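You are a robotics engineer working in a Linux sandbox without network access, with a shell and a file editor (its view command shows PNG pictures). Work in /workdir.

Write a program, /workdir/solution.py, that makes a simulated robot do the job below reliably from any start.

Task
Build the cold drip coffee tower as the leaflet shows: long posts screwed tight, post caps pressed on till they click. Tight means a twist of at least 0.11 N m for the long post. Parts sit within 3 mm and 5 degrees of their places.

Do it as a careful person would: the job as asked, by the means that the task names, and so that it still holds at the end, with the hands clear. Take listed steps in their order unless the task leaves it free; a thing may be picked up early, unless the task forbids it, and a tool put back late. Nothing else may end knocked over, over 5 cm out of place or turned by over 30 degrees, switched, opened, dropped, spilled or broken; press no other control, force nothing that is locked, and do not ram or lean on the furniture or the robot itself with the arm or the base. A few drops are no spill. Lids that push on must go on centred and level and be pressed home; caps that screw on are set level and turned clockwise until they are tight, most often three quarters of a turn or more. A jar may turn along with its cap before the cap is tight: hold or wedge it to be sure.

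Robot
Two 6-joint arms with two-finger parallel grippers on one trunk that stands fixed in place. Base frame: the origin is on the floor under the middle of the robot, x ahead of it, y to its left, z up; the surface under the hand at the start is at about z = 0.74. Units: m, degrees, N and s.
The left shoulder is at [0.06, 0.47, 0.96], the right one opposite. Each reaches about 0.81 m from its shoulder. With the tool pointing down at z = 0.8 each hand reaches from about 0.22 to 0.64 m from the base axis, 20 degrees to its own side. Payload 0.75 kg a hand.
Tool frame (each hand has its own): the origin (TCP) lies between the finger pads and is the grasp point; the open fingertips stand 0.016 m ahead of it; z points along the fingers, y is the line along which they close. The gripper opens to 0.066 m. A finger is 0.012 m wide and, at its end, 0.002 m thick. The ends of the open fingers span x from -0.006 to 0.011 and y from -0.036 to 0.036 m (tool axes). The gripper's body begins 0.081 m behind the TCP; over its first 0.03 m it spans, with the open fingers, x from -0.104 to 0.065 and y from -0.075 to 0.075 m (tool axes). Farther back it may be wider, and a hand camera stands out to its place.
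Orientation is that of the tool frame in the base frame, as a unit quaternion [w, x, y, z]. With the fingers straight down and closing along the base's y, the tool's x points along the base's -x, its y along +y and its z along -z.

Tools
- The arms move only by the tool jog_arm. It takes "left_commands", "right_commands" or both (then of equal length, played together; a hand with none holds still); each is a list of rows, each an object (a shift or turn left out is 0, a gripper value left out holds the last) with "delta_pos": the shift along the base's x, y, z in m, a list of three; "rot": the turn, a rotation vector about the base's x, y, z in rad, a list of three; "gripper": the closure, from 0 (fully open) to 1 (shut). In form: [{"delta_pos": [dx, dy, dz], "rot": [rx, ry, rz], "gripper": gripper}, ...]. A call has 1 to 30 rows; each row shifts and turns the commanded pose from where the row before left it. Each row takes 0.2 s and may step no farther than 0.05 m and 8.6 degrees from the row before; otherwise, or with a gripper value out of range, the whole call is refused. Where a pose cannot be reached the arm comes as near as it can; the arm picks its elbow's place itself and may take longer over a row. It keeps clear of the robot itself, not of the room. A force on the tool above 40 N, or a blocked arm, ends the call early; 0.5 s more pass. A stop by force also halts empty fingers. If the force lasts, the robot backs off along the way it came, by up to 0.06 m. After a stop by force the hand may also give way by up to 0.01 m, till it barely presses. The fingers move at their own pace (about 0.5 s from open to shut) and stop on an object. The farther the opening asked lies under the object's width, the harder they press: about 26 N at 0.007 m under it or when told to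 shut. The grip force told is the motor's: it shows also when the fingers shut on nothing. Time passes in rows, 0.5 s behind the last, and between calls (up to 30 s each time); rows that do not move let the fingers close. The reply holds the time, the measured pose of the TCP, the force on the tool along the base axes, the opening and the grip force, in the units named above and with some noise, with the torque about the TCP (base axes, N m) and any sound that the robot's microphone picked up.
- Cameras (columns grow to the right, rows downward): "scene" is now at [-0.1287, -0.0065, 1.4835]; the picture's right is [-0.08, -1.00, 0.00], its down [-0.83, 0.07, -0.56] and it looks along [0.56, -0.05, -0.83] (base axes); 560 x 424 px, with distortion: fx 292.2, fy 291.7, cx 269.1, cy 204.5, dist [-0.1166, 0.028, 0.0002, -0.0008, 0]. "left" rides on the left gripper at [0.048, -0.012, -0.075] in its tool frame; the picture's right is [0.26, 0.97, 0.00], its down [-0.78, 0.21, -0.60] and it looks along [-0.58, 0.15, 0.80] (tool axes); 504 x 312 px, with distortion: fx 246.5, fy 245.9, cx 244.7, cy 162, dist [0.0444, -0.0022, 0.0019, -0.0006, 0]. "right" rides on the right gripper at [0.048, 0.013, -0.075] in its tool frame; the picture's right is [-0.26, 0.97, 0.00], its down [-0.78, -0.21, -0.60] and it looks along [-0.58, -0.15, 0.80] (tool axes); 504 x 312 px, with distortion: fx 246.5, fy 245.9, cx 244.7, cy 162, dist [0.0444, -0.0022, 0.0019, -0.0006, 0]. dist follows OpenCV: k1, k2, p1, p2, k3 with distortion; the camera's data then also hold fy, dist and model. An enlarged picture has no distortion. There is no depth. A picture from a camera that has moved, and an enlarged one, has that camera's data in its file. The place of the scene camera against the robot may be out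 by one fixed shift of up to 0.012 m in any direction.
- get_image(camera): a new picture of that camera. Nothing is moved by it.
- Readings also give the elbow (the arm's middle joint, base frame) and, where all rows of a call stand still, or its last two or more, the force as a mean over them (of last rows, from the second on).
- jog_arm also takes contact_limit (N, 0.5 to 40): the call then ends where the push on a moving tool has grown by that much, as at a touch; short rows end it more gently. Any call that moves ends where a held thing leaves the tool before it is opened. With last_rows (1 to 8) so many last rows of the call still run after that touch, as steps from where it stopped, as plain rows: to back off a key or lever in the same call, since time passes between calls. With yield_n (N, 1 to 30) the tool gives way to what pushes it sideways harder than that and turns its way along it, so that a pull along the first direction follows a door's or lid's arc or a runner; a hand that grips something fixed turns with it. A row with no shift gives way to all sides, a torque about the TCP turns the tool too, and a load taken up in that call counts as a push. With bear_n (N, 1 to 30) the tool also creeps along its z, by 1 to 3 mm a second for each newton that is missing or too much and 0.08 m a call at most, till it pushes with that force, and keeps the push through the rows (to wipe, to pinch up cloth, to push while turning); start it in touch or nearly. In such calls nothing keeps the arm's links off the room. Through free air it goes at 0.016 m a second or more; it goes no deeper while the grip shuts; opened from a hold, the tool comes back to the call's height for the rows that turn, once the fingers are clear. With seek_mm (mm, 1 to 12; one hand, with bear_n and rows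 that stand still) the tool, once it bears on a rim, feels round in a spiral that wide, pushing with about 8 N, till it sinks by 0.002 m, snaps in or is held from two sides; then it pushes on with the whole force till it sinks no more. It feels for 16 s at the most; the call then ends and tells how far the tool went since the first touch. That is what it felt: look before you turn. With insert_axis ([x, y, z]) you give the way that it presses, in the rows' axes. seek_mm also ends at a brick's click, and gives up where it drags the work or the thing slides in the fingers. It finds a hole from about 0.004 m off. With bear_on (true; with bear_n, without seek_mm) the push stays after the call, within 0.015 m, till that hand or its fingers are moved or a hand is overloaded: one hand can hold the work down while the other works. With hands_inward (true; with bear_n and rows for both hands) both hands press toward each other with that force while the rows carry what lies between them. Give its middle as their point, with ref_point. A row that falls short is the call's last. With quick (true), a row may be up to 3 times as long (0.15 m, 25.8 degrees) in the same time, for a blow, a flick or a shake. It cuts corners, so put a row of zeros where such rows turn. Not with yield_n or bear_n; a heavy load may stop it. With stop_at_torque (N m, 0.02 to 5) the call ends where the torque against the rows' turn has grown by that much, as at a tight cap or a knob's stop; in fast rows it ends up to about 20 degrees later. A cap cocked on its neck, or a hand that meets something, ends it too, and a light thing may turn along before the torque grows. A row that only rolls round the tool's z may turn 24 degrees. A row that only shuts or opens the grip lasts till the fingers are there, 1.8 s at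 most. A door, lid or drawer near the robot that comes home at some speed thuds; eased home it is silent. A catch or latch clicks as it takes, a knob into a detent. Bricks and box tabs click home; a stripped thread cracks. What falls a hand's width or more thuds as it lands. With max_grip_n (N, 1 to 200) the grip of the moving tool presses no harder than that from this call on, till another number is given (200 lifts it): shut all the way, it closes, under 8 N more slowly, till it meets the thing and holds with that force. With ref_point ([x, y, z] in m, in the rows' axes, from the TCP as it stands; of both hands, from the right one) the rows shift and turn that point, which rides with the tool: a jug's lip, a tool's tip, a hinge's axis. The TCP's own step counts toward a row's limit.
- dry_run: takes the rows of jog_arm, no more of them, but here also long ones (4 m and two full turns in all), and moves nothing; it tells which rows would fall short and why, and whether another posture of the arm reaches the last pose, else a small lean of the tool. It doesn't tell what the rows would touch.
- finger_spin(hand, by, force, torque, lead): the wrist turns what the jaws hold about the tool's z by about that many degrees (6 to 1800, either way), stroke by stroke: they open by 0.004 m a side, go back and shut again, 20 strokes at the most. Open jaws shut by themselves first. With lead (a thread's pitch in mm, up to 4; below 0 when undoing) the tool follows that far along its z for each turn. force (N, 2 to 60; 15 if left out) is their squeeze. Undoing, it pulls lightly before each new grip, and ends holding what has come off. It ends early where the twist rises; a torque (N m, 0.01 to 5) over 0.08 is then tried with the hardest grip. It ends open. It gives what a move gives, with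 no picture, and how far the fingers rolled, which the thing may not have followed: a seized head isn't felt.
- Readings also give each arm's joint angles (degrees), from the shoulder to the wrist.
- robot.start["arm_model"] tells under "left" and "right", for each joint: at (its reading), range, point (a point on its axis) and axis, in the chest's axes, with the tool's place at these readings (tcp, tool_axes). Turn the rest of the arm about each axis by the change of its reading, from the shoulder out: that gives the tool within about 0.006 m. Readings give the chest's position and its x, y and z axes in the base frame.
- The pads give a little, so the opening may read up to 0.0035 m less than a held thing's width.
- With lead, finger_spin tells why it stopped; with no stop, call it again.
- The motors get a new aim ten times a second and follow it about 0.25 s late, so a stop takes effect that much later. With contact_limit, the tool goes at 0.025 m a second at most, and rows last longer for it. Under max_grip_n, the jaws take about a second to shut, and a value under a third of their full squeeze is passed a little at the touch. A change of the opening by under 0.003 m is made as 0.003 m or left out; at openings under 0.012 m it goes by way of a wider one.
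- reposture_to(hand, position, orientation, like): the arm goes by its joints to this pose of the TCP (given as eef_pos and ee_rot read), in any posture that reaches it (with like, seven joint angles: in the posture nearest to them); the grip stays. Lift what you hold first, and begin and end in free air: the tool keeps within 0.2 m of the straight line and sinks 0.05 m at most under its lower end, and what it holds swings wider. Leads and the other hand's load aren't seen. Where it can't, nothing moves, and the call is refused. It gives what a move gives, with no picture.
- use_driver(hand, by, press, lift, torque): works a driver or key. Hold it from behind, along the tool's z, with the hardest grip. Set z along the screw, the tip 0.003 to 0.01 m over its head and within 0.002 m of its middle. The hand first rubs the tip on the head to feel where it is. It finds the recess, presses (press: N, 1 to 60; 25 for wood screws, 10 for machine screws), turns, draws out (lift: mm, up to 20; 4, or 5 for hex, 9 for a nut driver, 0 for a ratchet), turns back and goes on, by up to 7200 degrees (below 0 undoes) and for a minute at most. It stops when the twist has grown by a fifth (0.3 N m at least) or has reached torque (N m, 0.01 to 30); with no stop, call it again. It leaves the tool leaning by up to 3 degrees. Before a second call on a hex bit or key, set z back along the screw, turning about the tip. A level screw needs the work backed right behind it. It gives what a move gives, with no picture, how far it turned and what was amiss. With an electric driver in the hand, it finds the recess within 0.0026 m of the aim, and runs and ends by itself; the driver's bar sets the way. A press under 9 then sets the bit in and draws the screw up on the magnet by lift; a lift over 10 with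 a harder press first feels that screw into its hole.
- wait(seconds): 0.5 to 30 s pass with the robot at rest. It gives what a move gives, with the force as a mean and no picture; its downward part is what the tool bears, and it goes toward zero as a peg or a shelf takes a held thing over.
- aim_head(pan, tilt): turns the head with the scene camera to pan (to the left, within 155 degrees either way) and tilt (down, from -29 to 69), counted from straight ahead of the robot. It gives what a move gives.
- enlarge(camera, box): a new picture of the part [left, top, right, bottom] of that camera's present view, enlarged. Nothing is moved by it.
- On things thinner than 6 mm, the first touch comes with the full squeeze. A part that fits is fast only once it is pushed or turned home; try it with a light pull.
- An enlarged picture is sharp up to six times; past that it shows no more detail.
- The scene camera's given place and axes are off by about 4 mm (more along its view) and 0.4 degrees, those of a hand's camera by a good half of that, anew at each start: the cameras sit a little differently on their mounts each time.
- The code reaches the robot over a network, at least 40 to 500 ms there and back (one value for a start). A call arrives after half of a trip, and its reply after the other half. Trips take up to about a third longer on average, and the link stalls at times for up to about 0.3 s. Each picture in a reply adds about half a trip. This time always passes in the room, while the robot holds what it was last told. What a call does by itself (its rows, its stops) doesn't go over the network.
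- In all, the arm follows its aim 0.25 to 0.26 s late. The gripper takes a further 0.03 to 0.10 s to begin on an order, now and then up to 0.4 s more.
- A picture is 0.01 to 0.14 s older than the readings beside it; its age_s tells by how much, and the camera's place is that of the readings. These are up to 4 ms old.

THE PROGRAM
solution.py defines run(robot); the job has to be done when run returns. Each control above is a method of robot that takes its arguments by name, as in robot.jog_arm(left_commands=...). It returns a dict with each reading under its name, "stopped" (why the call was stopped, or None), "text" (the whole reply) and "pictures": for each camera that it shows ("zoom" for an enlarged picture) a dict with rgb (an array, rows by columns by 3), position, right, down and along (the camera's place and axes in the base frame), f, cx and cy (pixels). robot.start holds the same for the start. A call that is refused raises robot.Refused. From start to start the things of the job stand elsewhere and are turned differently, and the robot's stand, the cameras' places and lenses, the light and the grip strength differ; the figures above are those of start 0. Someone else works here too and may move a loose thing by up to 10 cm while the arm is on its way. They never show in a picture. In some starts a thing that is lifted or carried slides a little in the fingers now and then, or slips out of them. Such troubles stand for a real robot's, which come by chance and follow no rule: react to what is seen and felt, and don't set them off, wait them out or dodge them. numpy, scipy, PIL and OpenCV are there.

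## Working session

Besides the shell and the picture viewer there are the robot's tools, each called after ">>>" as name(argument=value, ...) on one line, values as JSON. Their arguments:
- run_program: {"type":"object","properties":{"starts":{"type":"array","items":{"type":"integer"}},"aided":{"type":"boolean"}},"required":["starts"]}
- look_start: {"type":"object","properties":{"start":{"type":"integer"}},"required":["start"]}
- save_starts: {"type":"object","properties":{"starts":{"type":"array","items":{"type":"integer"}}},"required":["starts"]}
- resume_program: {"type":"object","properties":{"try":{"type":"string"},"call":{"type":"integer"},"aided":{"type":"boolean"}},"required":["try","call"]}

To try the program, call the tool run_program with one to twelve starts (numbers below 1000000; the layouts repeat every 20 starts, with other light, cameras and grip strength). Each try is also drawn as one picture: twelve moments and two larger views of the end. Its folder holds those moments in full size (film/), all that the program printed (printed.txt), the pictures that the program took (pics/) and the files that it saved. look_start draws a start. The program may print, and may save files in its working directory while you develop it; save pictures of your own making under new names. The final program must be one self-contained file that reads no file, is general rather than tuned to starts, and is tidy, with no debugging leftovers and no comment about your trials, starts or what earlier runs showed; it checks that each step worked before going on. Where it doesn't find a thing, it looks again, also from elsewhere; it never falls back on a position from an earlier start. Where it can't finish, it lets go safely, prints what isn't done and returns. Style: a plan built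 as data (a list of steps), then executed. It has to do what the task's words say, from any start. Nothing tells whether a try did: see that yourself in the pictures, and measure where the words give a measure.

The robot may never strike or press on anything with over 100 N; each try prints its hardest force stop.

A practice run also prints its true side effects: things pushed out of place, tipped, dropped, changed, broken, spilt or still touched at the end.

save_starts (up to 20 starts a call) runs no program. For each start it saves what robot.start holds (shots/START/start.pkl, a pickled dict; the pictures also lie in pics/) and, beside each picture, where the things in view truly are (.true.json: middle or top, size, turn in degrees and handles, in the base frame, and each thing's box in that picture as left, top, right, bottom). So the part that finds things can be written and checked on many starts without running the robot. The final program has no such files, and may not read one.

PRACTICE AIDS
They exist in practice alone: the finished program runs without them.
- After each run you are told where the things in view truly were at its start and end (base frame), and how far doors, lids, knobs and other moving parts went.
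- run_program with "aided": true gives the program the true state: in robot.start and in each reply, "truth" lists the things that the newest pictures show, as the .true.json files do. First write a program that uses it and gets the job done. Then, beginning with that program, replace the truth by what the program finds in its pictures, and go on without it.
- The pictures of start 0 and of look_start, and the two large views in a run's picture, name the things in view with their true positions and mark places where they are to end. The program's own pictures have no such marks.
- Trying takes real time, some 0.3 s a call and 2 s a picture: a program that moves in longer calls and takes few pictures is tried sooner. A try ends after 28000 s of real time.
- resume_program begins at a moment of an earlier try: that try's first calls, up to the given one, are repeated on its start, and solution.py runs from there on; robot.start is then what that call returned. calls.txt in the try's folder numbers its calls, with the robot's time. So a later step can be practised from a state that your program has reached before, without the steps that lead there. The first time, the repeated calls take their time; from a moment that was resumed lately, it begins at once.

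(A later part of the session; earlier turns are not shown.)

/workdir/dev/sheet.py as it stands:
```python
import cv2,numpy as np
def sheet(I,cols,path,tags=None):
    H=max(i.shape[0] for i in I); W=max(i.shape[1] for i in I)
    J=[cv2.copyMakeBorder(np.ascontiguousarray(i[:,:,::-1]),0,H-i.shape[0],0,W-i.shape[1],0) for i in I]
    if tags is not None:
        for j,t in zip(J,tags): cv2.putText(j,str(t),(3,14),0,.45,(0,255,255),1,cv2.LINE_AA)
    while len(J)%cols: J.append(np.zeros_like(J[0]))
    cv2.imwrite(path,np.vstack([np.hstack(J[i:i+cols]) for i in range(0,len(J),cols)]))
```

```bash
cd /workdir && wc -l src/*.py && cat src/f_planning.py
```

```text
   218 src/a_geometry.py
   190 src/b_parts.py
   144 src/c_world.py
   281 src/d_vision.py
   211 src/e_search.py
   270 src/f_planning.py
   228 src/g_motion.py
   333 src/h_skills.py
   376 src/j_plan.py
  2251 total


# ---------------------------------------------------------------- grasps and paths

LEAST_ROOM = 3 * MM
HEADINGS = np.arange(24) * 15 * DEG
LEANS = np.array([0, 10, 20, 30, 40, 50, 60, 75, 90, 110, 130]) * DEG
LIFT = 0.035
RELAY_COST = 5.0


class Obstacles:
    """The robot's trunk, the things in the room apart from the ignored ones, and further (shape, pose) pairs."""

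    def __init__(self, world, ignored=(), further=()):
        self.world = world
        self.things = [(part.shape, world.where(part)) for part in world.parts
                       if part.kind != "mat" and part.carrier not in SIDES and part not in ignored] + [*TRUNK, *further]

    def room(self, points, far=0.04):
        """The distance of each point from the nearest thing, at most far."""
        flat = points.reshape(-1, 3)
        room = np.full(len(flat), far)
        low, high = flat.min(axis=0), flat.max(axis=0)
        for shape, where in self.things:
            middle = apply(where, shape.middle)
            if norm(middle - np.clip(middle, low, high)) < shape.size + far:
                near = np.flatnonzero(np.einsum("ij,ij->i", flat - middle, flat - middle) < (shape.size + far) ** 2)
                room[near] = np.minimum(room[near], shape.distance(apply(inverse(where), flat[near])))
        return room.reshape(points.shape[:-1])

    def room_for(self, tools, points, grazing=False):
        """For each tool pose, the least room around these points of the tool frame.

        With grazing, the fingertips may come close to the floor."""
        placed = points @ tools[:, :3, :3].transpose(0, 2, 1) + tools[:, None, :3, 3]
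        floor = (placed[..., 2] - floor_under(self.world, placed)) * np.where(grazing & (points[:, 2] > -0.01), 8, 1)
        return np.minimum(self.room(placed), floor).min(axis=1)


def above_floor(world, part):
    """The part's pose, raised where the estimate has it sunk into the floor."""
    where = world.where(part)
    skin = apply(where, part.shape.skin())
    return shifted(where, UP * max((floor_under(world, skin) - skin[:, 2]).max(), 0))


def opening_for(shape):
    return min(FULL_OPENING, (shape.grip[1] + np.clip(0.8 * shape.grip[1], 12, 18)) * MM)


def grasp_pose(shape, lean):
    """The tool's pose in the frame of a part that it holds with this lean. Thin parts are held across by the tips."""
    height, ahead = shape.grip[0] + abs(np.sin(2 * lean)), PAD_AHEAD
    if abs(lean) > 45 * DEG and shape.waist:
        height, ahead = shape.waist, 12 * MM if shape.grip[1] < 30 else PAD_AHEAD
    return pose(UP * height * MM) @ about(1, np.pi - lean) @ pose(-UP * ahead)


def grips_for(shape):
    """The ways to hold a part: (side, grasp)."""
    leans = [lean for lean in np.r_[LEANS, -LEANS[1:]] if shape.waist or abs(lean) < 55 * DEG]
    grasps = [grasp_pose(shape, lean) for lean in leans]
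    points = hand_points(opening_for(shape))
    return [(side, grasp) for grasp in grasps if shape.distance(apply(grasp, points)).min() > MM for side in SIDES]


def stand_off(shape):
    """How far the tool goes back along its z to be clear of the part."""
    return max(shape.height - shape.grip[0] + 30, 50) * MM


def turns_of(shape):
    """The turns about its own z that leave a part looking the same."""
    return np.array([about(2, a) for a in (HEADINGS[::12] if shape.slab else HEADINGS)])


def strain(side, tools):
    """What it costs the arm to hold these tool poses; infinite where it cannot."""
    q = joints_for(side, tools)
    degrees = q / DEG
    cost = ((np.maximum(55 - degrees[..., 2], 0) / 18) ** 2 + (np.maximum(35 - degrees[..., 4], 0) / 12) ** 2
            + (degrees[..., 3] / 70) ** 2 + (degrees[..., 5] / 130) ** 4)
    return np.where(within_limits(q), cost, np.inf)


def holding_cost(side, shape, tools):
    """The arm's strain, and a price for leaning the tool."""
    lean = np.arccos(np.clip(-tools[..., 2, 2], -1, 1))
    return np.where(lean < 80 * DEG, strain(side, tools) + (lean / ((40 if shape.slab else 55) * DEG)) ** 2, np.inf)


def best_stance(obstacles, side, shape, where, grasp, rise):
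    """The cheapest tool pose for holding a part at this place with this grasp: (cost, pose).

    The hand must be able to come in along its z, and to carry the part straight up by rise."""
    tools = where @ turns_of(shape) @ grasp
    backed = [tools @ pose(-UP * stand_off(shape) * share) for share in (0.4, 1)]
    lifted = shifted(tools, UP * rise)
    cost = ((holding_cost(side, shape, tools) + holding_cost(side, shape, lifted)) / 2
            + np.where(strain(side, backed[1]) < np.inf, 0, np.inf))
    points = hand_points(opening_for(shape))
    best = np.inf, None
    for k in np.argsort(cost):
        if cost[k] >= best[0]:
            break
        room = obstacles.room_for(np.array([tools[k], backed[0][k], backed[1][k], lifted[k]]), points, True).min()
        total = cost[k] + (max(16 * MM - room, 0) / (6 * MM)) ** 2
        if room > LEAST_ROOM and total < best[0]:
            best = total, tools[k]
    return best


def within_reach(side, tool):
    """Joint angles for the tool pose, drawn in towards the shoulder where the arm's reach asks for that."""
    wrist = tool[:3, 3] - tool[:3, 2] * HAND - SHOULDER[side]
    reach = np.sqrt(max(0.59 ** 2 - wrist[2] ** 2, 0.01))
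    drawn_in = shifted(tool, -wrist * [1, 1, 0] * max(1 - reach / norm(wrist[:2]), 0))
    return np.clip(joints_for(side, drawn_in), JOINT_LOW, JOINT_HIGH)


def interpolate(side, corners, step, turn):
    """Joint angles along straight lines through the corners, at most a step and a turn of the tool apart."""
    path = [corners[0]]
    for a, b in zip(corners, corners[1:]):
        tools = [forward(side, a + (b - a) * share)[0] for share in np.linspace(0, 1, 7)]
        size = max(max(norm(m[:3, 3] - n[:3, 3]) / step, norm(rotation_vector(m[:3, :3] @ n[:3, :3].T)) / turn)
                   for m, n in zip(tools, tools[1:]))
        count = max(int(np.ceil(6 * size)), 1)
        path += [a + (b - a) * (k + 1) / count for k in range(count)]
    return path


def plan_path(world, side, goal):
    """Joint angles, one a row, of a clear way from where the arm is to the goal angles; slow where it is narrow."""
    obstacles, start = Obstacles(world), world.joints[side]
    points, held = hand_points(world.gap[side]), world.held_by(side)
    if held:
        points = np.vstack([points, apply(held.local, held.shape.skin())])

    def room_along(path):
        tools = np.array([world.correction(side, q)[0] @ forward(side, q)[0] for q in path])
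        forearms = np.array([np.linspace(*links(side, q)[1:], 8) for q in path])
        return np.minimum(obstacles.room_for(tools, points), obstacles.room(forearms, far=0.08).min(axis=1) - 0.038)

    def corners(vias):
        return [start, *[within_reach(side, via) for via in vias], goal]

    def rated(vias):
        room = room_along(interpolate(side, corners(vias), 15 * MM, 6 * DEG))
        lacking = max(min(LEAST_ROOM, room[0] - MM, room[-1] - MM) - room.min(), 0)
        return lacking, len(room) + ((np.maximum(30 * MM - room, 0) / (5 * MM)) ** 2).sum(), room.min(), vias

    def price(way):
        return way[1] + (2000 + 300 * way[0] / MM) * (way[0] > 0)

    ends = [forward(side, q)[0] for q in (start, goal)]
    ways = [rated([])]
    for extra in (0.01, 0.04, 0.09, 0.15, 0.22, 0.3):
        if ways[-1][2] < 30 * MM:
            top = max(end[2, 3] for end in ends) + extra
            ways.append(rated([shifted(end, UP * (top - end[2, 3])) for end in ends]))
    best, chance = min(ways, key=price), np.random.default_rng(0)
    fair = min(*room_along([start, goal]), 15 * MM) - MM
    for trial in range(200):
        if best[2] >= fair or (trial >= 50 and best[0] == 0):
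            break
        vias = list(best[3] or ends)
        vias[trial % 2] = shifted(vias[trial % 2], chance.normal(0, 0.02 + 0.02 * (trial % 3), 3))
        best = min(best, rated(vias), key=price)
    if best[0] > 0:
        raise Setback(f"no clear way for the {side} arm")
    path = interpolate(side, corners(best[3]), 10 * MM, 1.85 * DEG)
    room, rows, k = room_along(path), [start], 0
    while k < len(path) - 1:
        k = min(k + int(np.clip(room[k:k + 5].min() / (7 * MM), 1, 4)), len(path) - 1)
        rows.append(path[k])
    return rows


@dataclass
class Leg:
    """One carry: the hand, its pose in the part's frame as it takes it, and the part's pose as it is put down."""
    cost: float
    part: Part
    side: str
    grasp: np.ndarray
    end: np.ndarray
    relay: bool


def relay_spots(obstacles, shape, rests, groups):
    """A few clear spots on the mat, with a price for crowding, that suit some grip from each of the groups."""
    world = obstacles.world
    mat, half = world.where(world.of_kind("mat")[0]), np.array(SHAPES["mat"].slab[:2]) * MM - 12 * MM
    step = 0.02 if len(rests) < 7 else 0.04
    places = apply(mat, np.array([[x, y, 0] for x in np.arange(-half[0], half[0], step)
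                                  for y in np.arange(-half[1], half[1], step)]))
    places[:, 2] = floor_under(world, places)
    spots = np.array([shifted(rest, place) for place in places for rest in rests])
    points = shape.skin() @ spots[:, :3, :3].transpose(0, 2, 1) + spots[:, None, :3, 3]
    room = obstacles.room(points).min(axis=1)
    usable = np.all(abs(apply(inverse(mat), points)[..., :2]) < half, axis=(1, 2)) & (room > 12 * MM)
    spots, crowding = spots[usable], (np.maximum(35 * MM - room[usable], 0) / (14 * MM)) ** 2
    turned = spots[:, None] @ turns_of(shape)[::1 if shape.slab else 2]
    guess = crowding + sum(np.min([holding_cost(side, shape, turned @ grasp).min(axis=1, initial=np.inf)
                                   for side, grasp in group], axis=0) for group in groups)
    chosen = []
    for k in np.argsort(guess):
        if guess[k] < np.inf and len(chosen) < 12 and all(norm(spots[k] - other).sum() > 0.035 for other, _ in chosen):
            chosen.append((spots[k], crowding[k]))
    return chosen


def plan_leg(world, part, goal, rise, shunned, later=None):
    """The first carry of the cheapest way to bring a part to its goal, maybe by way of spots on the mat.

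    shunned are earlier legs that went wrong. With later, a list of (shape, pose) that will stand in the room
    by the time the part is needed, the part is only put aside."""
    shape, start = part.shape, above_floor(world, part)
    now, then = Obstacles(world, [part]), Obstacles(world, [part], later or ())
    grips = grips_for(shape)
    failed = [leg for leg in shunned if leg.part is part]

    def dislike(side, grasp):
        sideways, foot_unseen = grasp[2, 2] > -0.7, inverse(grasp)[0, 3] > 0.03
        tried = sum(leg.side == side and norm(leg.grasp[2] - grasp[2]) < 0.25 for leg in failed)
        return 1.0 * sideways + 1.0 * foot_unseen + 2.0 * tried

    def stances(obstacles, where, height):
        return [best_stance(obstacles, side, shape, where, grasp, height) for side, grasp in grips]

    def as_held(side, grasp):
        tools = start @ turns_of(shape) @ grasp
        misfit = norm((tools - world.where(side))[:, :3, :3].reshape(-1, 9))
        return (0.0 if side == part.carrier and misfit.min() < 0.33 else np.inf), tools[misfit.argmin()]

    takes = [as_held(*grip) for grip in grips] if part.carrier in SIDES else stances(now, start, LIFT)
    places, tolls = [takes, stances(then, goal, rise)], [np.inf, 0.0]
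    groups = [[grip for grip, (cost, _) in zip(grips, place) if cost < np.inf] for place in places]
    groups[1] = groups[1] or (grips if later is not None else [])
    upright = [about(2, a) for a in (HEADINGS[:12:2] if shape.slab else [0])]
    lying = [about(2, a) @ rest for rest in ([] if shape.slab else fallen_poses(shape))
             if abs(rest[2, 2]) < 0.3 for a in HEADINGS[::2]]
    across = [(side, grasp) for side, grasp in grips if 0.2 < -grasp[2, 2] < 0.6]
    searches = [([], RELAY_COST + 3), ([(upright, groups)], 25)]
    if lying and across and tilt(start) > 0.5:
        searches.append(([(lying, [groups[0], across]), (upright, [across, groups[1]])], 0))
    if not all(groups):
        return None
    for relays, enough in searches:
        for rests, suited in relays:
            for spot, crowding in relay_spots(then, shape, rests, suited):
                places.append(stances(then, spot, LIFT))
                tolls.append(RELAY_COST + crowding + 4.0 * sum(norm((leg.end - spot)[:3, 3]) < 0.04 for leg in failed))
        holds = np.array([[cost for cost, _ in place] for place in places]) + [dislike(*grip) for grip in grips]
        carries = (holds[:, None] + holds).min(axis=2) + tolls
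        onward = np.r_[np.inf, 0, np.full(len(places) - 2, np.inf if later is None else 60)]
        for _ in range(2):
            onward[2:] = np.minimum(onward, (carries + onward).min(axis=1))[2:]
        total = carries[0] + onward
        total[1] = total[1] if later is None else np.inf
        if total.min() < enough:
            break
    if total.min() == np.inf:
        return None
    there = total.argmin()
    grip = (holds[0] + holds[there]).argmin()
    grasp = inverse(start) @ takes[grip][1]
    return Leg(total.min(), part, grips[grip][0], grasp, places[there][grip][1] @ inverse(grasp), there != 1)
```

```bash
cd /workdir && cat dev/t6.py && cat dev/common.py && cat dev/mk.sh && cat dev/x0.py
```

```text
exec(open('/workdir/dev/common.py').read())
cv2.setNumThreads(1)
def trace(*a): pass
def truth_of(*a): return None
def fake_job(found):
    job=Job.__new__(Job); w=job.world=World()
    for h in SIDES: setq(w,h,joints_for(h,tool_at(SHOULDER[h]+[.25,0,.15])),.066)
    job.boards=[w.add('mat'),w.add('leaflet')]; job.base=w.add('base'); job.kit=[w.add(s.kind) for s in SEATS.values()]
    for k,W in found:
        p=next((p for p in w.stock if p.kind==k and not p.found),None)
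        if p: w.restart(p,W,spread(.1,.1))
    job.tower,job.done,job.shunned,job.clicks_before={'base':job.base},[],[],{}
    for post in job.loose('long post')+job.loose('short post'):
        if tilt(w.where(post))<.3: w.restart(w.add('peg'),w.where(post),spread(0,0))
    return job
def setq(w,h,q,gap): w.note_arm(h,forward(h,q)[0],q,gap)
def go(w,h,tool,gap,notes):
    q=joints_for(h,tool)
    try: rows=plan_path(w,h,q); notes.append(len(rows))
    except Setback as e: notes.append('NOPATH')
    setq(w,h,q,gap)
def carry(job,leg,rise):
    w=job.world; h=leg.side; p=leg.part; notes=[]; o=OTHER[h]
    park=tool_at(SHOULDER[o]+[.25,0,.15])
    if norm(w.where(o)[:3,3]-park[:3,3])>.04: go(w,o,park,w.gap[o],notes)
    t=w.where(p)@leg.grasp; go(w,h,t@pose(-UP*stand_off(p.shape)),opening_for(p.shape),notes)
    setq(w,h,joints_for(h,t),p.shape.grip[1]*MM); w.hand_over(p,h); setq(w,h,joints_for(h,shifted(t,UP*LIFT)),w.gap[h])
    e=leg.end@leg.grasp; go(w,h,shifted(e,UP*rise),w.gap[h],notes); setq(w,h,joints_for(h,e),w.gap[h]); w.hand_over(p,w.table)
    setq(w,h,joints_for(h,e@pose(-UP*stand_off(p.shape))),opening_for(p.shape))
    return notes
def simulate(found,verbose=True):
    job=fake_job(found); w=job.world; out=[]; T=time.process_time()
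    for name,seat in SEATS.items():
        if 'long' in name:
            stud=w.where(job.base)@pose(np.array([seat.x,0,22])*MM); side=nearest_arm(stud[:3,3]); way=(SHOULDER[side]-stud[:3,3])*[1,1,0]
            if norm(way)>UPRIGHT_REACH+.01:
                shift=way*(1-UPRIGHT_REACH/norm(way))
                try: g=grasp_among(w,side,job.base,SHAPES['peg'],stud,LEANS[2:5]); out.append('DRAG %.0f lean %.0f'%(norm(shift)/MM,np.arccos(-g[2,2])/DEG))
                except Setback as e: out.append('NODRAG')
                job.base.local=shifted(job.base.local,shift)
        for _ in range(7):
            t0=time.process_time()
            try: leg=job.next_leg(name)
            except Setback as e: out.append('FAIL %s: %s'%(name,e)); return out,time.process_time()-T
            t1=time.process_time(); start=w.where(leg.part)
            notes=carry(job,leg,LIFT if leg.relay else (seat.entry-seat.rest+20)*MM)
            out.append('%s%s %s c%.1f l%.0f %s%s'%('RELAY ' if leg.relay else '',leg.part.kind.replace(' ','')[:6],leg.side[0],leg.cost,np.arccos(np.clip(-leg.grasp[2,2],-1,1))/DEG,(str(np.round(start[:2,3],2))+'>'+str(np.round(leg.end[:2,3],2))+'t%.0f'%(tilt(leg.end)/DEG) if leg.relay else '')+'NOPATH '*('NOPATH' in notes),'t%.0f+%.0f'%(t1-t0,time.process_time()-t1) if time.process_time()-t0>4 else ''))
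            if not leg.relay: break
        else: out.append('LOOP '+name); return out,time.process_time()-T
        leg.part.local=shifted(leg.part.local,UP*((seat.home or seat.rest)-seat.rest)*MM)
        job.tower[name]=leg.part
    return out,time.process_time()-T
if __name__=='__main__':
  for k in sys.argv[1:]:
    out,t=simulate(pickle.load(open(f'/workdir/dev/found{k}.pkl','rb')))
    print(k,'%.0fs'%t,'|'.join(out),flush=True)
import sys,pickle,time,glob,json; sys.path.insert(0,'/workdir/dev')
from sheet import sheet
for _f in sorted(glob.glob('/workdir/src/[a-y]_*.py')): exec(compile(open(_f).read(),_f,'exec'))
from scipy.spatial.transform import Rotation as Ro
np.set_printoptions(precision=2,suppress=True,linewidth=220)
KIND={'drip tower base':'base','small carafe':'carafe','tower shelf':'shelf','wooden lid':'lid','post cap':'cap','grey drying mat':'mat','coffee tower leaflet':'leaflet'}
def rpose(r,h):
    w,x,y,z=r[h+'_ee_rot']; m=pose(r[h+'_eef_pos']); m[:3,:3]=Ro.from_quat([x,y,z,w]).as_matrix(); return m
def rj(r,h): return np.radians(np.array(r[h+'_joint angles'])[[0,1,3,4,5,6]])*([-1,1,1,-1,1,-1] if h=='left' else 1)
L=[]
def trace(what,*a):
    if what=="fit": L.append(a[1:])
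def draw(pic,L):
    im=pic.rgb.copy(); im[pic.covered>0]//=2
    for part,fit,ok in L:
        for x,y in visible_outline(pic,part.shape,fit.where)[0]: cv2.circle(im,(int(x*16),int(y*16)),12,(0,255,0) if ok else (255,0,0),-1,cv2.LINE_AA,4)
    return im
U=np.repeat([DEG,MM],3)
def load(run):
    d=pickle.load(open(f'/workdir/runs/{run}/rec.pkl','rb'))
    files=sorted(glob.glob(f'/workdir/runs/{run}/pics/*_zoom.png'),key=lambda f:int(f.split('/')[-1].split('_')[0]))
    d['raw']=dict(zip([k+1 for k,c in enumerate(d['calls']) if c[0]=='enlarge'],files))
    return d
def picture_of(d,r): return Picture(r['camera'],cv2.imread(d['raw'][r['call']])[:,:,::-1].copy(),r['given'],r['focal'],r['centre'])
def world_from(r):
    w=World()
    for h in SIDES: w.note_arm(h,r['reading'][h],r['joints'][h],r['gap'][h])
    for k,W,c in r['parts']:
        p=w.add(k); w.restart(p,W,spread(.1,.1))
        if c: w.hand_over(p,c)
    return w
def overview(run):
    d=pickle.load(open(f'/workdir/runs/{run}/overview.pkl','rb'))
    return Picture('scene',np.load(f'/workdir/runs/{run}/overview.npy').astype(np.float32),*d['over']),Picture('scene',*d['plain']),d
#!/bin/sh
# usage: mk.sh experiment.py
cd /workdir; cat src/[a-y]_*.py "$@" dev/devtools.py > solution.py; python3 -m py_compile solution.py
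```

```bash
cd /workdir && cat src/a_geometry.py src/b_parts.py
```

```text
"""Builds the cold drip coffee tower.

The job is the list PLAN near the end of this file. Parts are found by fitting their outlines to camera
pictures. Every fit goes into one Kalman filter, which learns the errors of the arms and cameras along with
the places of the parts. Lengths are in metres and angles in radians; twists are (turn, shift).
"""
from collections import Counter
from contextlib import suppress
from dataclasses import dataclass, field
from functools import partial
from itertools import product
from typing import Callable, NamedTuple

import cv2
import numpy as np
from scipy.optimize import linprog
from scipy.spatial import ConvexHull
from scipy.spatial.transform import Rotation

MM = 1e-3
DEG = np.pi / 180
SIDES = ("left", "right")
OTHER = {"left": "right", "right": "left"}
UP = np.array([0.0, 0.0, 1.0])
TABLE_TOP = 0.740


class Setback(Exception):
    """Something did not go as intended; the step may be tried again."""


# ---------------------------------------------------------------- rigid geometry

def norm(v):
    return np.linalg.norm(v, axis=-1)


def pose(place=(0, 0, 0), turn=(0, 0, 0)):
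    """The 4 x 4 pose with this position and rotation vector."""
    m = np.eye(4)
    m[:3, :3] = cv2.Rodrigues(np.array(turn, float))[0]
    m[:3, 3] = place
    return m


def about(axis, angle):
    """A turn about the x (0), y (1) or z (2) axis."""
    m = np.eye(4)
    i, j = (axis + 1) % 3, (axis + 2) % 3
    m[i, i] = m[j, j] = np.cos(angle)
    m[j, i] = np.sin(angle)
    m[i, j] = -m[j, i]
    return m


def inverse(m):
    out = np.eye(4)
    out[:3, :3] = m[:3, :3].T
    out[:3, 3] = -m[:3, :3].T @ m[:3, 3]
    return out


def apply(m, points):
    return points @ m[:3, :3].T + m[:3, 3]


def shifted(m, shift):
    out = m.copy()
    out[..., :3, 3] += shift
    return out


def rotation_vector(r):
    axis = np.array([r[2, 1] - r[1, 2], r[0, 2] - r[2, 0], r[1, 0] - r[0, 1]]) / 2
    sine, cosine = norm(axis), (np.trace(r[:3, :3]) - 1) / 2
    if sine < 1e-6:
        return axis if cosine > 0 else cv2.Rodrigues(r[:3, :3].copy())[0].ravel()
    return axis / sine * np.arctan2(sine, cosine)


def from_twist(twist):
    return pose(twist[3:], twist[:3])


def to_twist(m):
    return np.r_[rotation_vector(m), m[:3, 3]]


def adjoint(m):
    """Carries twists from the frame m into the frame in which m is given."""
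    r, (x, y, z) = m[:3, :3], m[:3, 3]
    out = np.zeros((6, 6))
    out[:3, :3] = out[3:, 3:] = r
    out[3:, :3] = np.array([[0, -z, y], [z, 0, -x], [-y, x, 0]]) @ r
    return out


def between(a, b, share):
    turn = rotation_vector(b[:3, :3] @ a[:3, :3].T)
    out = pose(turn=turn * share) @ a
    out[:3, 3] = a[:3, 3] + share * (b[:3, 3] - a[:3, 3])
    return out


def tilt(m):
    return np.arccos(np.clip(m[2, 2], -1, 1))


def spread(turn, shift):
    """The covariance of a twist from its deviations in degrees and millimetres."""
    return np.diag(np.r_[np.broadcast_to(turn, 3) * DEG, np.broadcast_to(shift, 3) * MM] ** 2)


# ---------------------------------------------------------------- the arms

SHOULDER = {"left": np.array([0.06, 0.47, 0.96]), "right": np.array([0.06, -0.47, 0.96])}
UPPER_ARM, FOREARM, HAND = np.hypot(0.3, 0.05955), 0.3, 0.1997
ELBOW_OFFSET = np.arctan2(0.05955, 0.3)
JOINT_LOW = np.array([-120, -80, 20, -120, 12, -170]) * DEG
JOINT_HIGH = np.array([120, 66, 160, 120, 122, 170]) * DEG
FULL_OPENING = 0.066
PAD_AHEAD = 4 * MM


def forward(side, q):
    """The tool's pose, and the twist that each joint gives it (base frame, one column a joint)."""
    waist = about(2, q[0])
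    elbow = SHOULDER[side] + (waist @ about(1, q[1] + ELBOW_OFFSET))[:3, 2] * UPPER_ARM
    forearm = waist @ about(1, q[1] + q[2])
    wrist = elbow + forearm[:3, 2] * FOREARM
    rolled = forearm @ about(2, q[3])
    tool = rolled @ about(1, q[4]) @ about(2, q[5])
    tool[:3, 3] = wrist + tool[:3, 2] * HAND
    axes = np.array([UP, waist[:3, 1], waist[:3, 1], forearm[:3, 2], rolled[:3, 1], tool[:3, 2]])
    pivots = np.array([SHOULDER[side], SHOULDER[side], elbow, wrist, wrist, wrist])
    return tool, np.vstack([axes.T, np.cross(pivots, axes).T])


def joints_for(side, tools):
    """Joint angles for one tool pose or a stack of them. Out of reach, the elbow comes out straight."""
    r = tools[..., :3, :3]
    d = tools[..., :3, 3] - r[..., 2] * HAND - SHOULDER[side]
    bend = np.arccos(np.clip((norm(d) ** 2 - UPPER_ARM ** 2 - FOREARM ** 2) / (2 * UPPER_ARM * FOREARM), -1, 1))
    waist = np.arctan2(d[..., 1], d[..., 0])
    lift = (np.arctan2(norm(d[..., :2]), d[..., 2])
            - np.arctan2(FOREARM * np.sin(bend), UPPER_ARM + FOREARM * np.cos(bend)))
    cw, sw, cf, sf = np.cos(waist), np.sin(waist), np.cos(lift + bend), np.sin(lift + bend)
    forearm = np.stack([np.stack([cw * cf, sw * cf, -sf], -1), np.stack([-sw, cw, 0 * cw], -1),
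                        np.stack([cw * sf, sw * sf, cf], -1)], -2)
    w = forearm @ r
    return np.stack([waist, lift - ELBOW_OFFSET, bend + ELBOW_OFFSET, np.arctan2(w[..., 1, 2], w[..., 0, 2]),
                     np.arccos(np.clip(w[..., 2, 2], -1, 1)), np.arctan2(w[..., 2, 1], -w[..., 2, 0])], -1)


def within_limits(q):
    return np.all((q >= JOINT_LOW) & (q <= JOINT_HIGH), axis=-1)


def tool_at(place, heading=0.0, lean=0.0):
    """The tool pointing down and leaned so that its fingers point along the heading."""
    return pose(place) @ about(2, heading) @ about(1, np.pi - lean)


def links(side, q):
    """Shoulder, elbow and wrist."""
    tool = forward(side, q)[0]
    elbow = SHOULDER[side] + (about(2, q[0]) @ about(1, q[1] + ELBOW_OFFSET))[:3, 2] * UPPER_ARM
    return np.array([SHOULDER[side], elbow, tool[:3, 3] - tool[:3, 2] * HAND])


class Block:
    """A convex piece of the robot between two sections (z, x from, x to, y from, y to), in millimetres."""

    def __init__(self, *sections, spacing=21):
        ends = MM * np.array([[[x0, y0, z], [x1, y0, z], [x1, y1, z], [x0, y1, z]] for z, x0, x1, y0, y1 in sections])
        corners = ends.reshape(-1, 3)
        self.faces = ConvexHull(corners).equations
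        self.middle = corners.mean(axis=0)
        self.size = norm(corners - self.middle).max()
        counts = [int(np.ceil(norm(edge).max() / MM / spacing)) + 1
                  for edge in (ends[:, 1] - ends[:, 0], ends[:, 3] - ends[:, 0], ends[1] - ends[0])]
        u, v, w = [grid.reshape(-1, 1) for grid in np.meshgrid(*[np.linspace(0, 1, n) for n in counts])]
        first, last = [(1 - v) * ((1 - u) * e[0] + u * e[1]) + v * ((1 - u) * e[3] + u * e[2]) for e in ends]
        self.skin = ((1 - w) * first + w * last)[(u * (1 - u) * v * (1 - v) * w * (1 - w) == 0).ravel()]

    def hides(self, points, eye, grown):
        """Which points this block, grown by so many millimetres, hides from the eye."""
        beyond = points @ self.faces[:, :3].T + self.faces[:, 3] - grown * MM
        rate = (eye - points) @ self.faces[:, :3].T + 1e-12
        enters = np.where(rate < 0, -beyond / rate, 0).max(axis=1)
        leaves = np.where(rate > 0, -beyond / rate, 1).min(axis=1)
        return np.maximum(enters, 0) < np.minimum(leaves, 1)


FINGER_BLOCKS = [Block((16, -6, 6, 0, 3), (-42, -18, 19, 1, 23), spacing=11),
                 Block((-42, -22, 22, 1, 26), (-81, -22, 22, 0, 28), spacing=15)]
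BODY_BLOCKS = [Block((-78, -24, 24, -75, 75), (-120, -24, 24, -75, 75)),
               Block((-72, 38, 66, -26, 26), (-100, 38, 66, -26, 26)),
               Block((-88, -106, -50, -26, 26), (-150, -106, -25, -26, 26)),
               Block((-120, -30, 30, -32, 32), (-225, -30, 30, -32, 32))]
LINK_BLOCK = Block((-40, -45, 45, -45, 45), (340, -45, 45, -45, 45))


def finger_blocks(gap):
    """The blocks of both fingers, each with its pose in the tool frame."""
    return [(block, about(2, angle) @ pose([0, gap / 2, 0])) for block in FINGER_BLOCKS for angle in (0, np.pi)]


def hand_points(gap):
    return np.vstack([apply(where, block.skin) for block, where in finger_blocks(gap)]
                     + [block.skin for block in BODY_BLOCKS])


def frame_along(start, end):
    """A pose at start whose z points to end."""
    z = (end - start) / norm(end - start)
    return pose(start) @ about(2, np.arctan2(z[1], z[0])) @ about(1, np.arccos(np.clip(z[2], -1, 1)))


# ---------------------------------------------------------------- the parts

def outside(a, b):
    """The distance to a corner region from the signed distances to its two sides."""
    return np.where((a > 0) & (b > 0), np.hypot(a, b), np.maximum(a, b))


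@dataclass
class Shape:
    """A kind of part, in millimetres, with its origin in the middle of its foot and z up.

    rings are circular edges (x, radius, z), walls are cylinders that show a silhouette (x, radius, z from,
    z to), tubes are the solid matter (x, inner radius, outer radius, z from, z to), a slab is a board (half
    length, half width, corner radius, top) that may stand on feet, and holes are cut into it (x, radius, z from).
    grip is (height, width) of where the fingers take it from above, waist the height at which they take it
    from the side. tint is its colour against the mat's, as logarithms: brightness, red to green, blue to green.
    """
    height: float
    rings: list = field(default_factory=list)
    walls: list = field(default_factory=list)
    tubes: list = field(default_factory=list)
    slab: tuple = None
    feet: float = 0
    holes: list = field(default_factory=list)
    grip: tuple = None
    waist: float = None
    tint: tuple = None

    def __post_init__(self):
        self.radius = MM * (np.hypot(*self.slab[:2]) if self.slab else max(tube[2] for tube in self.tubes))
        self.middle = UP * self.height * MM / 2
        self.size = np.hypot(self.radius, self.middle[2])
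        points, tangents = [], []
        for x, r, z in self.rings:
            count = 48 if r > 12 else 24 if r > 5.9 else 12
            a = (np.arange(count) + 0.5) * 2 * np.pi / count
            points.append(np.c_[x + r * np.cos(a), r * np.sin(a), 0 * a + z])
            tangents.append(np.c_[-np.sin(a), np.cos(a), 0 * a])
        if self.slab:
            length, width, corner, top = self.slab
            along, across, a = np.linspace(0.03, 1, 16), np.linspace(0.07, 1, 7), np.array([0.4, 0.785, 1.17])
            quarter = np.r_[np.c_[along * (length - corner - 3), 0 * along + width, 0 * along + 1, 0 * along],
                            np.c_[0 * across + length, across * (width - corner - 3), 0 * across, 0 * across + 1],
                            np.c_[length - corner * (1 - np.cos(a)), width - corner * (1 - np.sin(a)),
                                  -np.sin(a), np.cos(a)]]
            rim = np.vstack([quarter * [sx, sy, sx, sy] for sx in (1, -1) for sy in (1, -1)])
            for z in (self.feet, top):
                points.append(np.c_[rim[:, :2], np.full(len(rim), z)])
                tangents.append(np.c_[rim[:, 2:], np.zeros(len(rim))])
        self.edge_points, self.edge_tangents = np.vstack(points) * MM, np.vstack(tangents)

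    def outline(self, eye):
        """Points on the edges and on the silhouettes seen from the eye, with their tangents."""
        points, tangents = [self.edge_points], [self.edge_tangents]
        for x, r, z0, z1 in self.walls:
            towards = eye[:2] / MM - [x, 0]
            heights = z0 + (z1 - z0) * (np.arange(10) + 0.5) / 10
            for sign in (1, -1):
                a = np.arctan2(towards[1], towards[0]) + sign * np.arccos(min(r / (norm(towards) + 1e-9), 1))
                points.append(np.c_[np.full(10, x + r * np.cos(a)), np.full(10, r * np.sin(a)), heights] * MM)
                tangents.append(np.tile(UP, (10, 1)))
        return np.vstack(points), np.vstack(tangents)

    def hides(self, points, eye, grown=-0.25):
        """Which points this shape, grown by so many millimetres, hides from the eye."""
        p = points / MM
        d = eye / MM - p
        rise = np.where(abs(d[:, 2]) < 1e-6, 1e-6, d[:, 2])

        def stretch(z0, z1):
            a, b = (z0 - grown - p[:, 2]) / rise, (z1 + grown - p[:, 2]) / rise
            return np.maximum(np.minimum(a, b), 0), np.minimum(np.maximum(a, b), 1)

        def off_axis(x, t):
            return np.hypot(p[:, 0] + t * d[:, 0] - x, p[:, 1] + t * d[:, 1])

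        hidden = np.zeros(len(p), bool)
        for x, inner, outer, z0, z1 in self.tubes:
            t0, t1 = stretch(z0, z1)
            nearest = -((p[:, 0] - x) * d[:, 0] + p[:, 1] * d[:, 1]) / (d[:, 0] ** 2 + d[:, 1] ** 2 + 1e-9)
            hidden |= ((t1 > t0) & (off_axis(x, np.minimum(np.maximum(nearest, t0), t1)) < outer + grown)
                       & (np.maximum(off_axis(x, t0), off_axis(x, t1)) > inner - grown))
        if self.slab:
            length, width, corner, top = self.slab
            t0, t1 = stretch(self.feet, top)
            s = p + (t0 + (t1 - t0) * np.linspace(0, 1, 7)[:, None])[..., None] * d
            inside = norm(np.maximum(abs(s[..., :2]) - [length - corner, width - corner], 0)) < corner + grown
            for x, r, z in self.holes:
                inside &= (np.hypot(s[..., 0] - x, s[..., 1]) > r - grown) | (s[..., 2] < z)
            hidden |= inside.any(axis=0) & (t1 > t0)
        return hidden

    def distance(self, points):
        """How far the points lie outside the shape."""
        x, y, z = np.moveaxis(points / MM, -1, 0)
        gaps = []
        for x0, inner, outer, z0, z1 in self.tubes:
            r = np.hypot(x - x0, y)
            gaps.append((np.maximum(r - outer, inner - r) if inner else r - outer, np.maximum(z - z1, z0 - z)))
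        if self.slab:
            length, width, _, top = self.slab
            gaps.append((outside(abs(x) - length, abs(y) - width), np.maximum(z - top, -z)))
        return MM * np.min([outside(*gap) for gap in gaps], axis=0)

    def skin(self):
        """Points spread over the outside."""
        if self.slab:
            return self.edge_points[::2]
        a = np.arange(12) * np.pi / 6
        return MM * np.vstack([np.c_[x + r * np.cos(a), r * np.sin(a), 0 * a + z] for x, _, r, z0, z1 in self.tubes
                               for z in np.linspace(z0, z1, 2 + int((z1 - z0) / 15))])


def post(shoulder, height, grip, tint):
    return Shape(height, rings=[(0, 9.9, 0), (0, 9.9, shoulder), (0, 4.95, height - 1.5), (0, 3.5, height)],
                 walls=[(0, 9.9, 0, shoulder), (0, 4.95, shoulder, height - 1.5)],
                 tubes=[(0, 0, 9.9, 0, shoulder), (0, 0, 4.95, shoulder, height - 1.5)],
                 grip=(grip, 20), waist=grip - 10, tint=tint)


def cup(height, inner_rings, tint):
    return Shape(height, rings=[(0, 19.75, 0), (0, 26, 20), (0, 26, height), (0, 23, height)] + inner_rings,
                 walls=[(0, 19.75, 0, 20), (0, 26, 20, height)],
                 tubes=[(0, 23, 26, 20, height), (0, 16.75, 26, 20, 21), (0, 16.75, 19.75, 0, 20), (0, 0, 19.75, 0, 4)],
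                 grip=(height - 14, 52), waist=height - 18, tint=tint)


POST_X = 70
SHAPES = {
    "mat": Shape(8, slab=(370, 138, 15, 8)),
    "leaflet": Shape(3, slab=(210, 148.5, 1, 3)),
    "peg": Shape(11, rings=[(0, 4, 11)], tubes=[(0, 0, 4, 0, 11)], grip=(15, 8)),
    "base": Shape(34, rings=[(0, 29, 22)] + [(x, 4, z) for x in (POST_X, -POST_X) for z in (22, 33)],
                  walls=[(x, 4, 22, 33) for x in (POST_X, -POST_X)],
                  tubes=[(x, 0, 4, 22, 34) for x in (POST_X, -POST_X)], slab=(105, 58, 6, 22), feet=3,
                  holes=[(0, 29, 17)], grip=(38, 8), tint=(0.14, 0.27, -0.41)),
    "long post": post(90, 117, 66, (-0.3, 0.35, -0.22)),
    "short post": post(70, 92, 52, (-0.62, 0.3, -1.0)),
    "carafe": Shape(66, rings=[(0, 28, 0), (0, 28, 66), (0, 25, 66)], walls=[(0, 28, 0, 66)],
                    tubes=[(0, 25, 28, 0, 66), (0, 0, 28, 0, 4)], grip=(52, 56), waist=44, tint=(0.25, 0.03, 0.02)),
    "shelf": Shape(12, rings=[(x, r, z) for x, r in ((0, 20.75), (POST_X, 5.5), (-POST_X, 5.5)) for z in (0, 12)],
                   slab=(88, 28, 6, 12), holes=[(0, 20.75, -9), (POST_X, 5.5, -9), (-POST_X, 5.5, -9)],
                   grip=(14, 56), tint=(0.06, 0.27, -0.41)),
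    "filter cup": cup(56, [(0, 16.75, 20.3)], (0.5, 0.07, -0.16)),
    "water cup": cup(72, [], (-0.15, -0.4, 0.46)),
    "stem filter": Shape(62, rings=[(0, 14.5, 0), (0, 16, 1.5), (0, 16, 6), (0, 7, 46), (0, 7, 61), (0, 6, 62)],
                         walls=[(0, 2.5, 8, 46), (0, 7, 46, 61)],
                         tubes=[(0, 0, 14.5, 0, 6), (0, 0, 16, 1.5, 6), (0, 0, 2.5, 0, 46), (0, 0, 7, 46, 61)],
                         grip=(61, 14), waist=54, tint=(-0.1, 0.04, 0.03)),
    "cap": Shape(19, rings=[(0, 10, 0), (0, 10, 15), (0, 6, 19)], walls=[(0, 10, 0, 15)],
                 tubes=[(0, 0, 10, 0, 15), (0, 0, 6, 0, 19)], grip=(15, 20), waist=9, tint=(-0.85, 0.02, 0.06)),
    "lid": Shape(28, rings=[(0, 27, 7), (0, 27, 11), (0, 26, 12), (0, 8, 12), (0, 9, 26), (0, 7, 28)],
                 walls=[(0, 8.6, 18, 23)],
                 tubes=[(0, 0, 27, 7, 11), (0, 0, 22, 0, 12), (0, 0, 8, 0, 27), (0, 0, 9, 23, 26)],
                 grip=(29, 18), waist=22, tint=(-0.55, 0.3, -0.16)),
}
TRUNK = [(Shape(135, slab=(600, 100, 1, 135)), pose([0.078, 0, TABLE_TOP], UP * 90 * DEG))] + [
    (Shape(260, rings=[(0, 110, 260)], tubes=[(0, 0, 110, 0, 260)]), pose([*SHOULDER[side][:2], TABLE_TOP]))
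    for side in SIDES]


@dataclass(eq=False)
class Part:
    """A thing in the room. Its pose is kept relative to what carries it: a part, a hand or (None) the room."""
    kind: str
    local: np.ndarray
    carrier: object
    slot: slice
    found: bool = False

    @property
    def shape(self):
        return SHAPES[self.kind]

    @property
    def known(self):
        return self.found and (not isinstance(self.carrier, Part) or self.carrier.known)


def level_spread(shape, where, turn, shift):
    """A covariance in the room's axes about a part's middle, as one of the part's own twist."""
    carry = adjoint(inverse(where) @ pose(apply(where, shape.middle)))
    return carry @ spread(turn, shift) @ carry.T


def grip_spread(part, turn, shift):
    """A covariance in the tool's axes about the middle of the pads, as one of the held part's own twist."""
    carry = adjoint(inverse(part.local) @ pose(UP * PAD_AHEAD))
    return carry @ spread(turn, shift) @ carry.T
```

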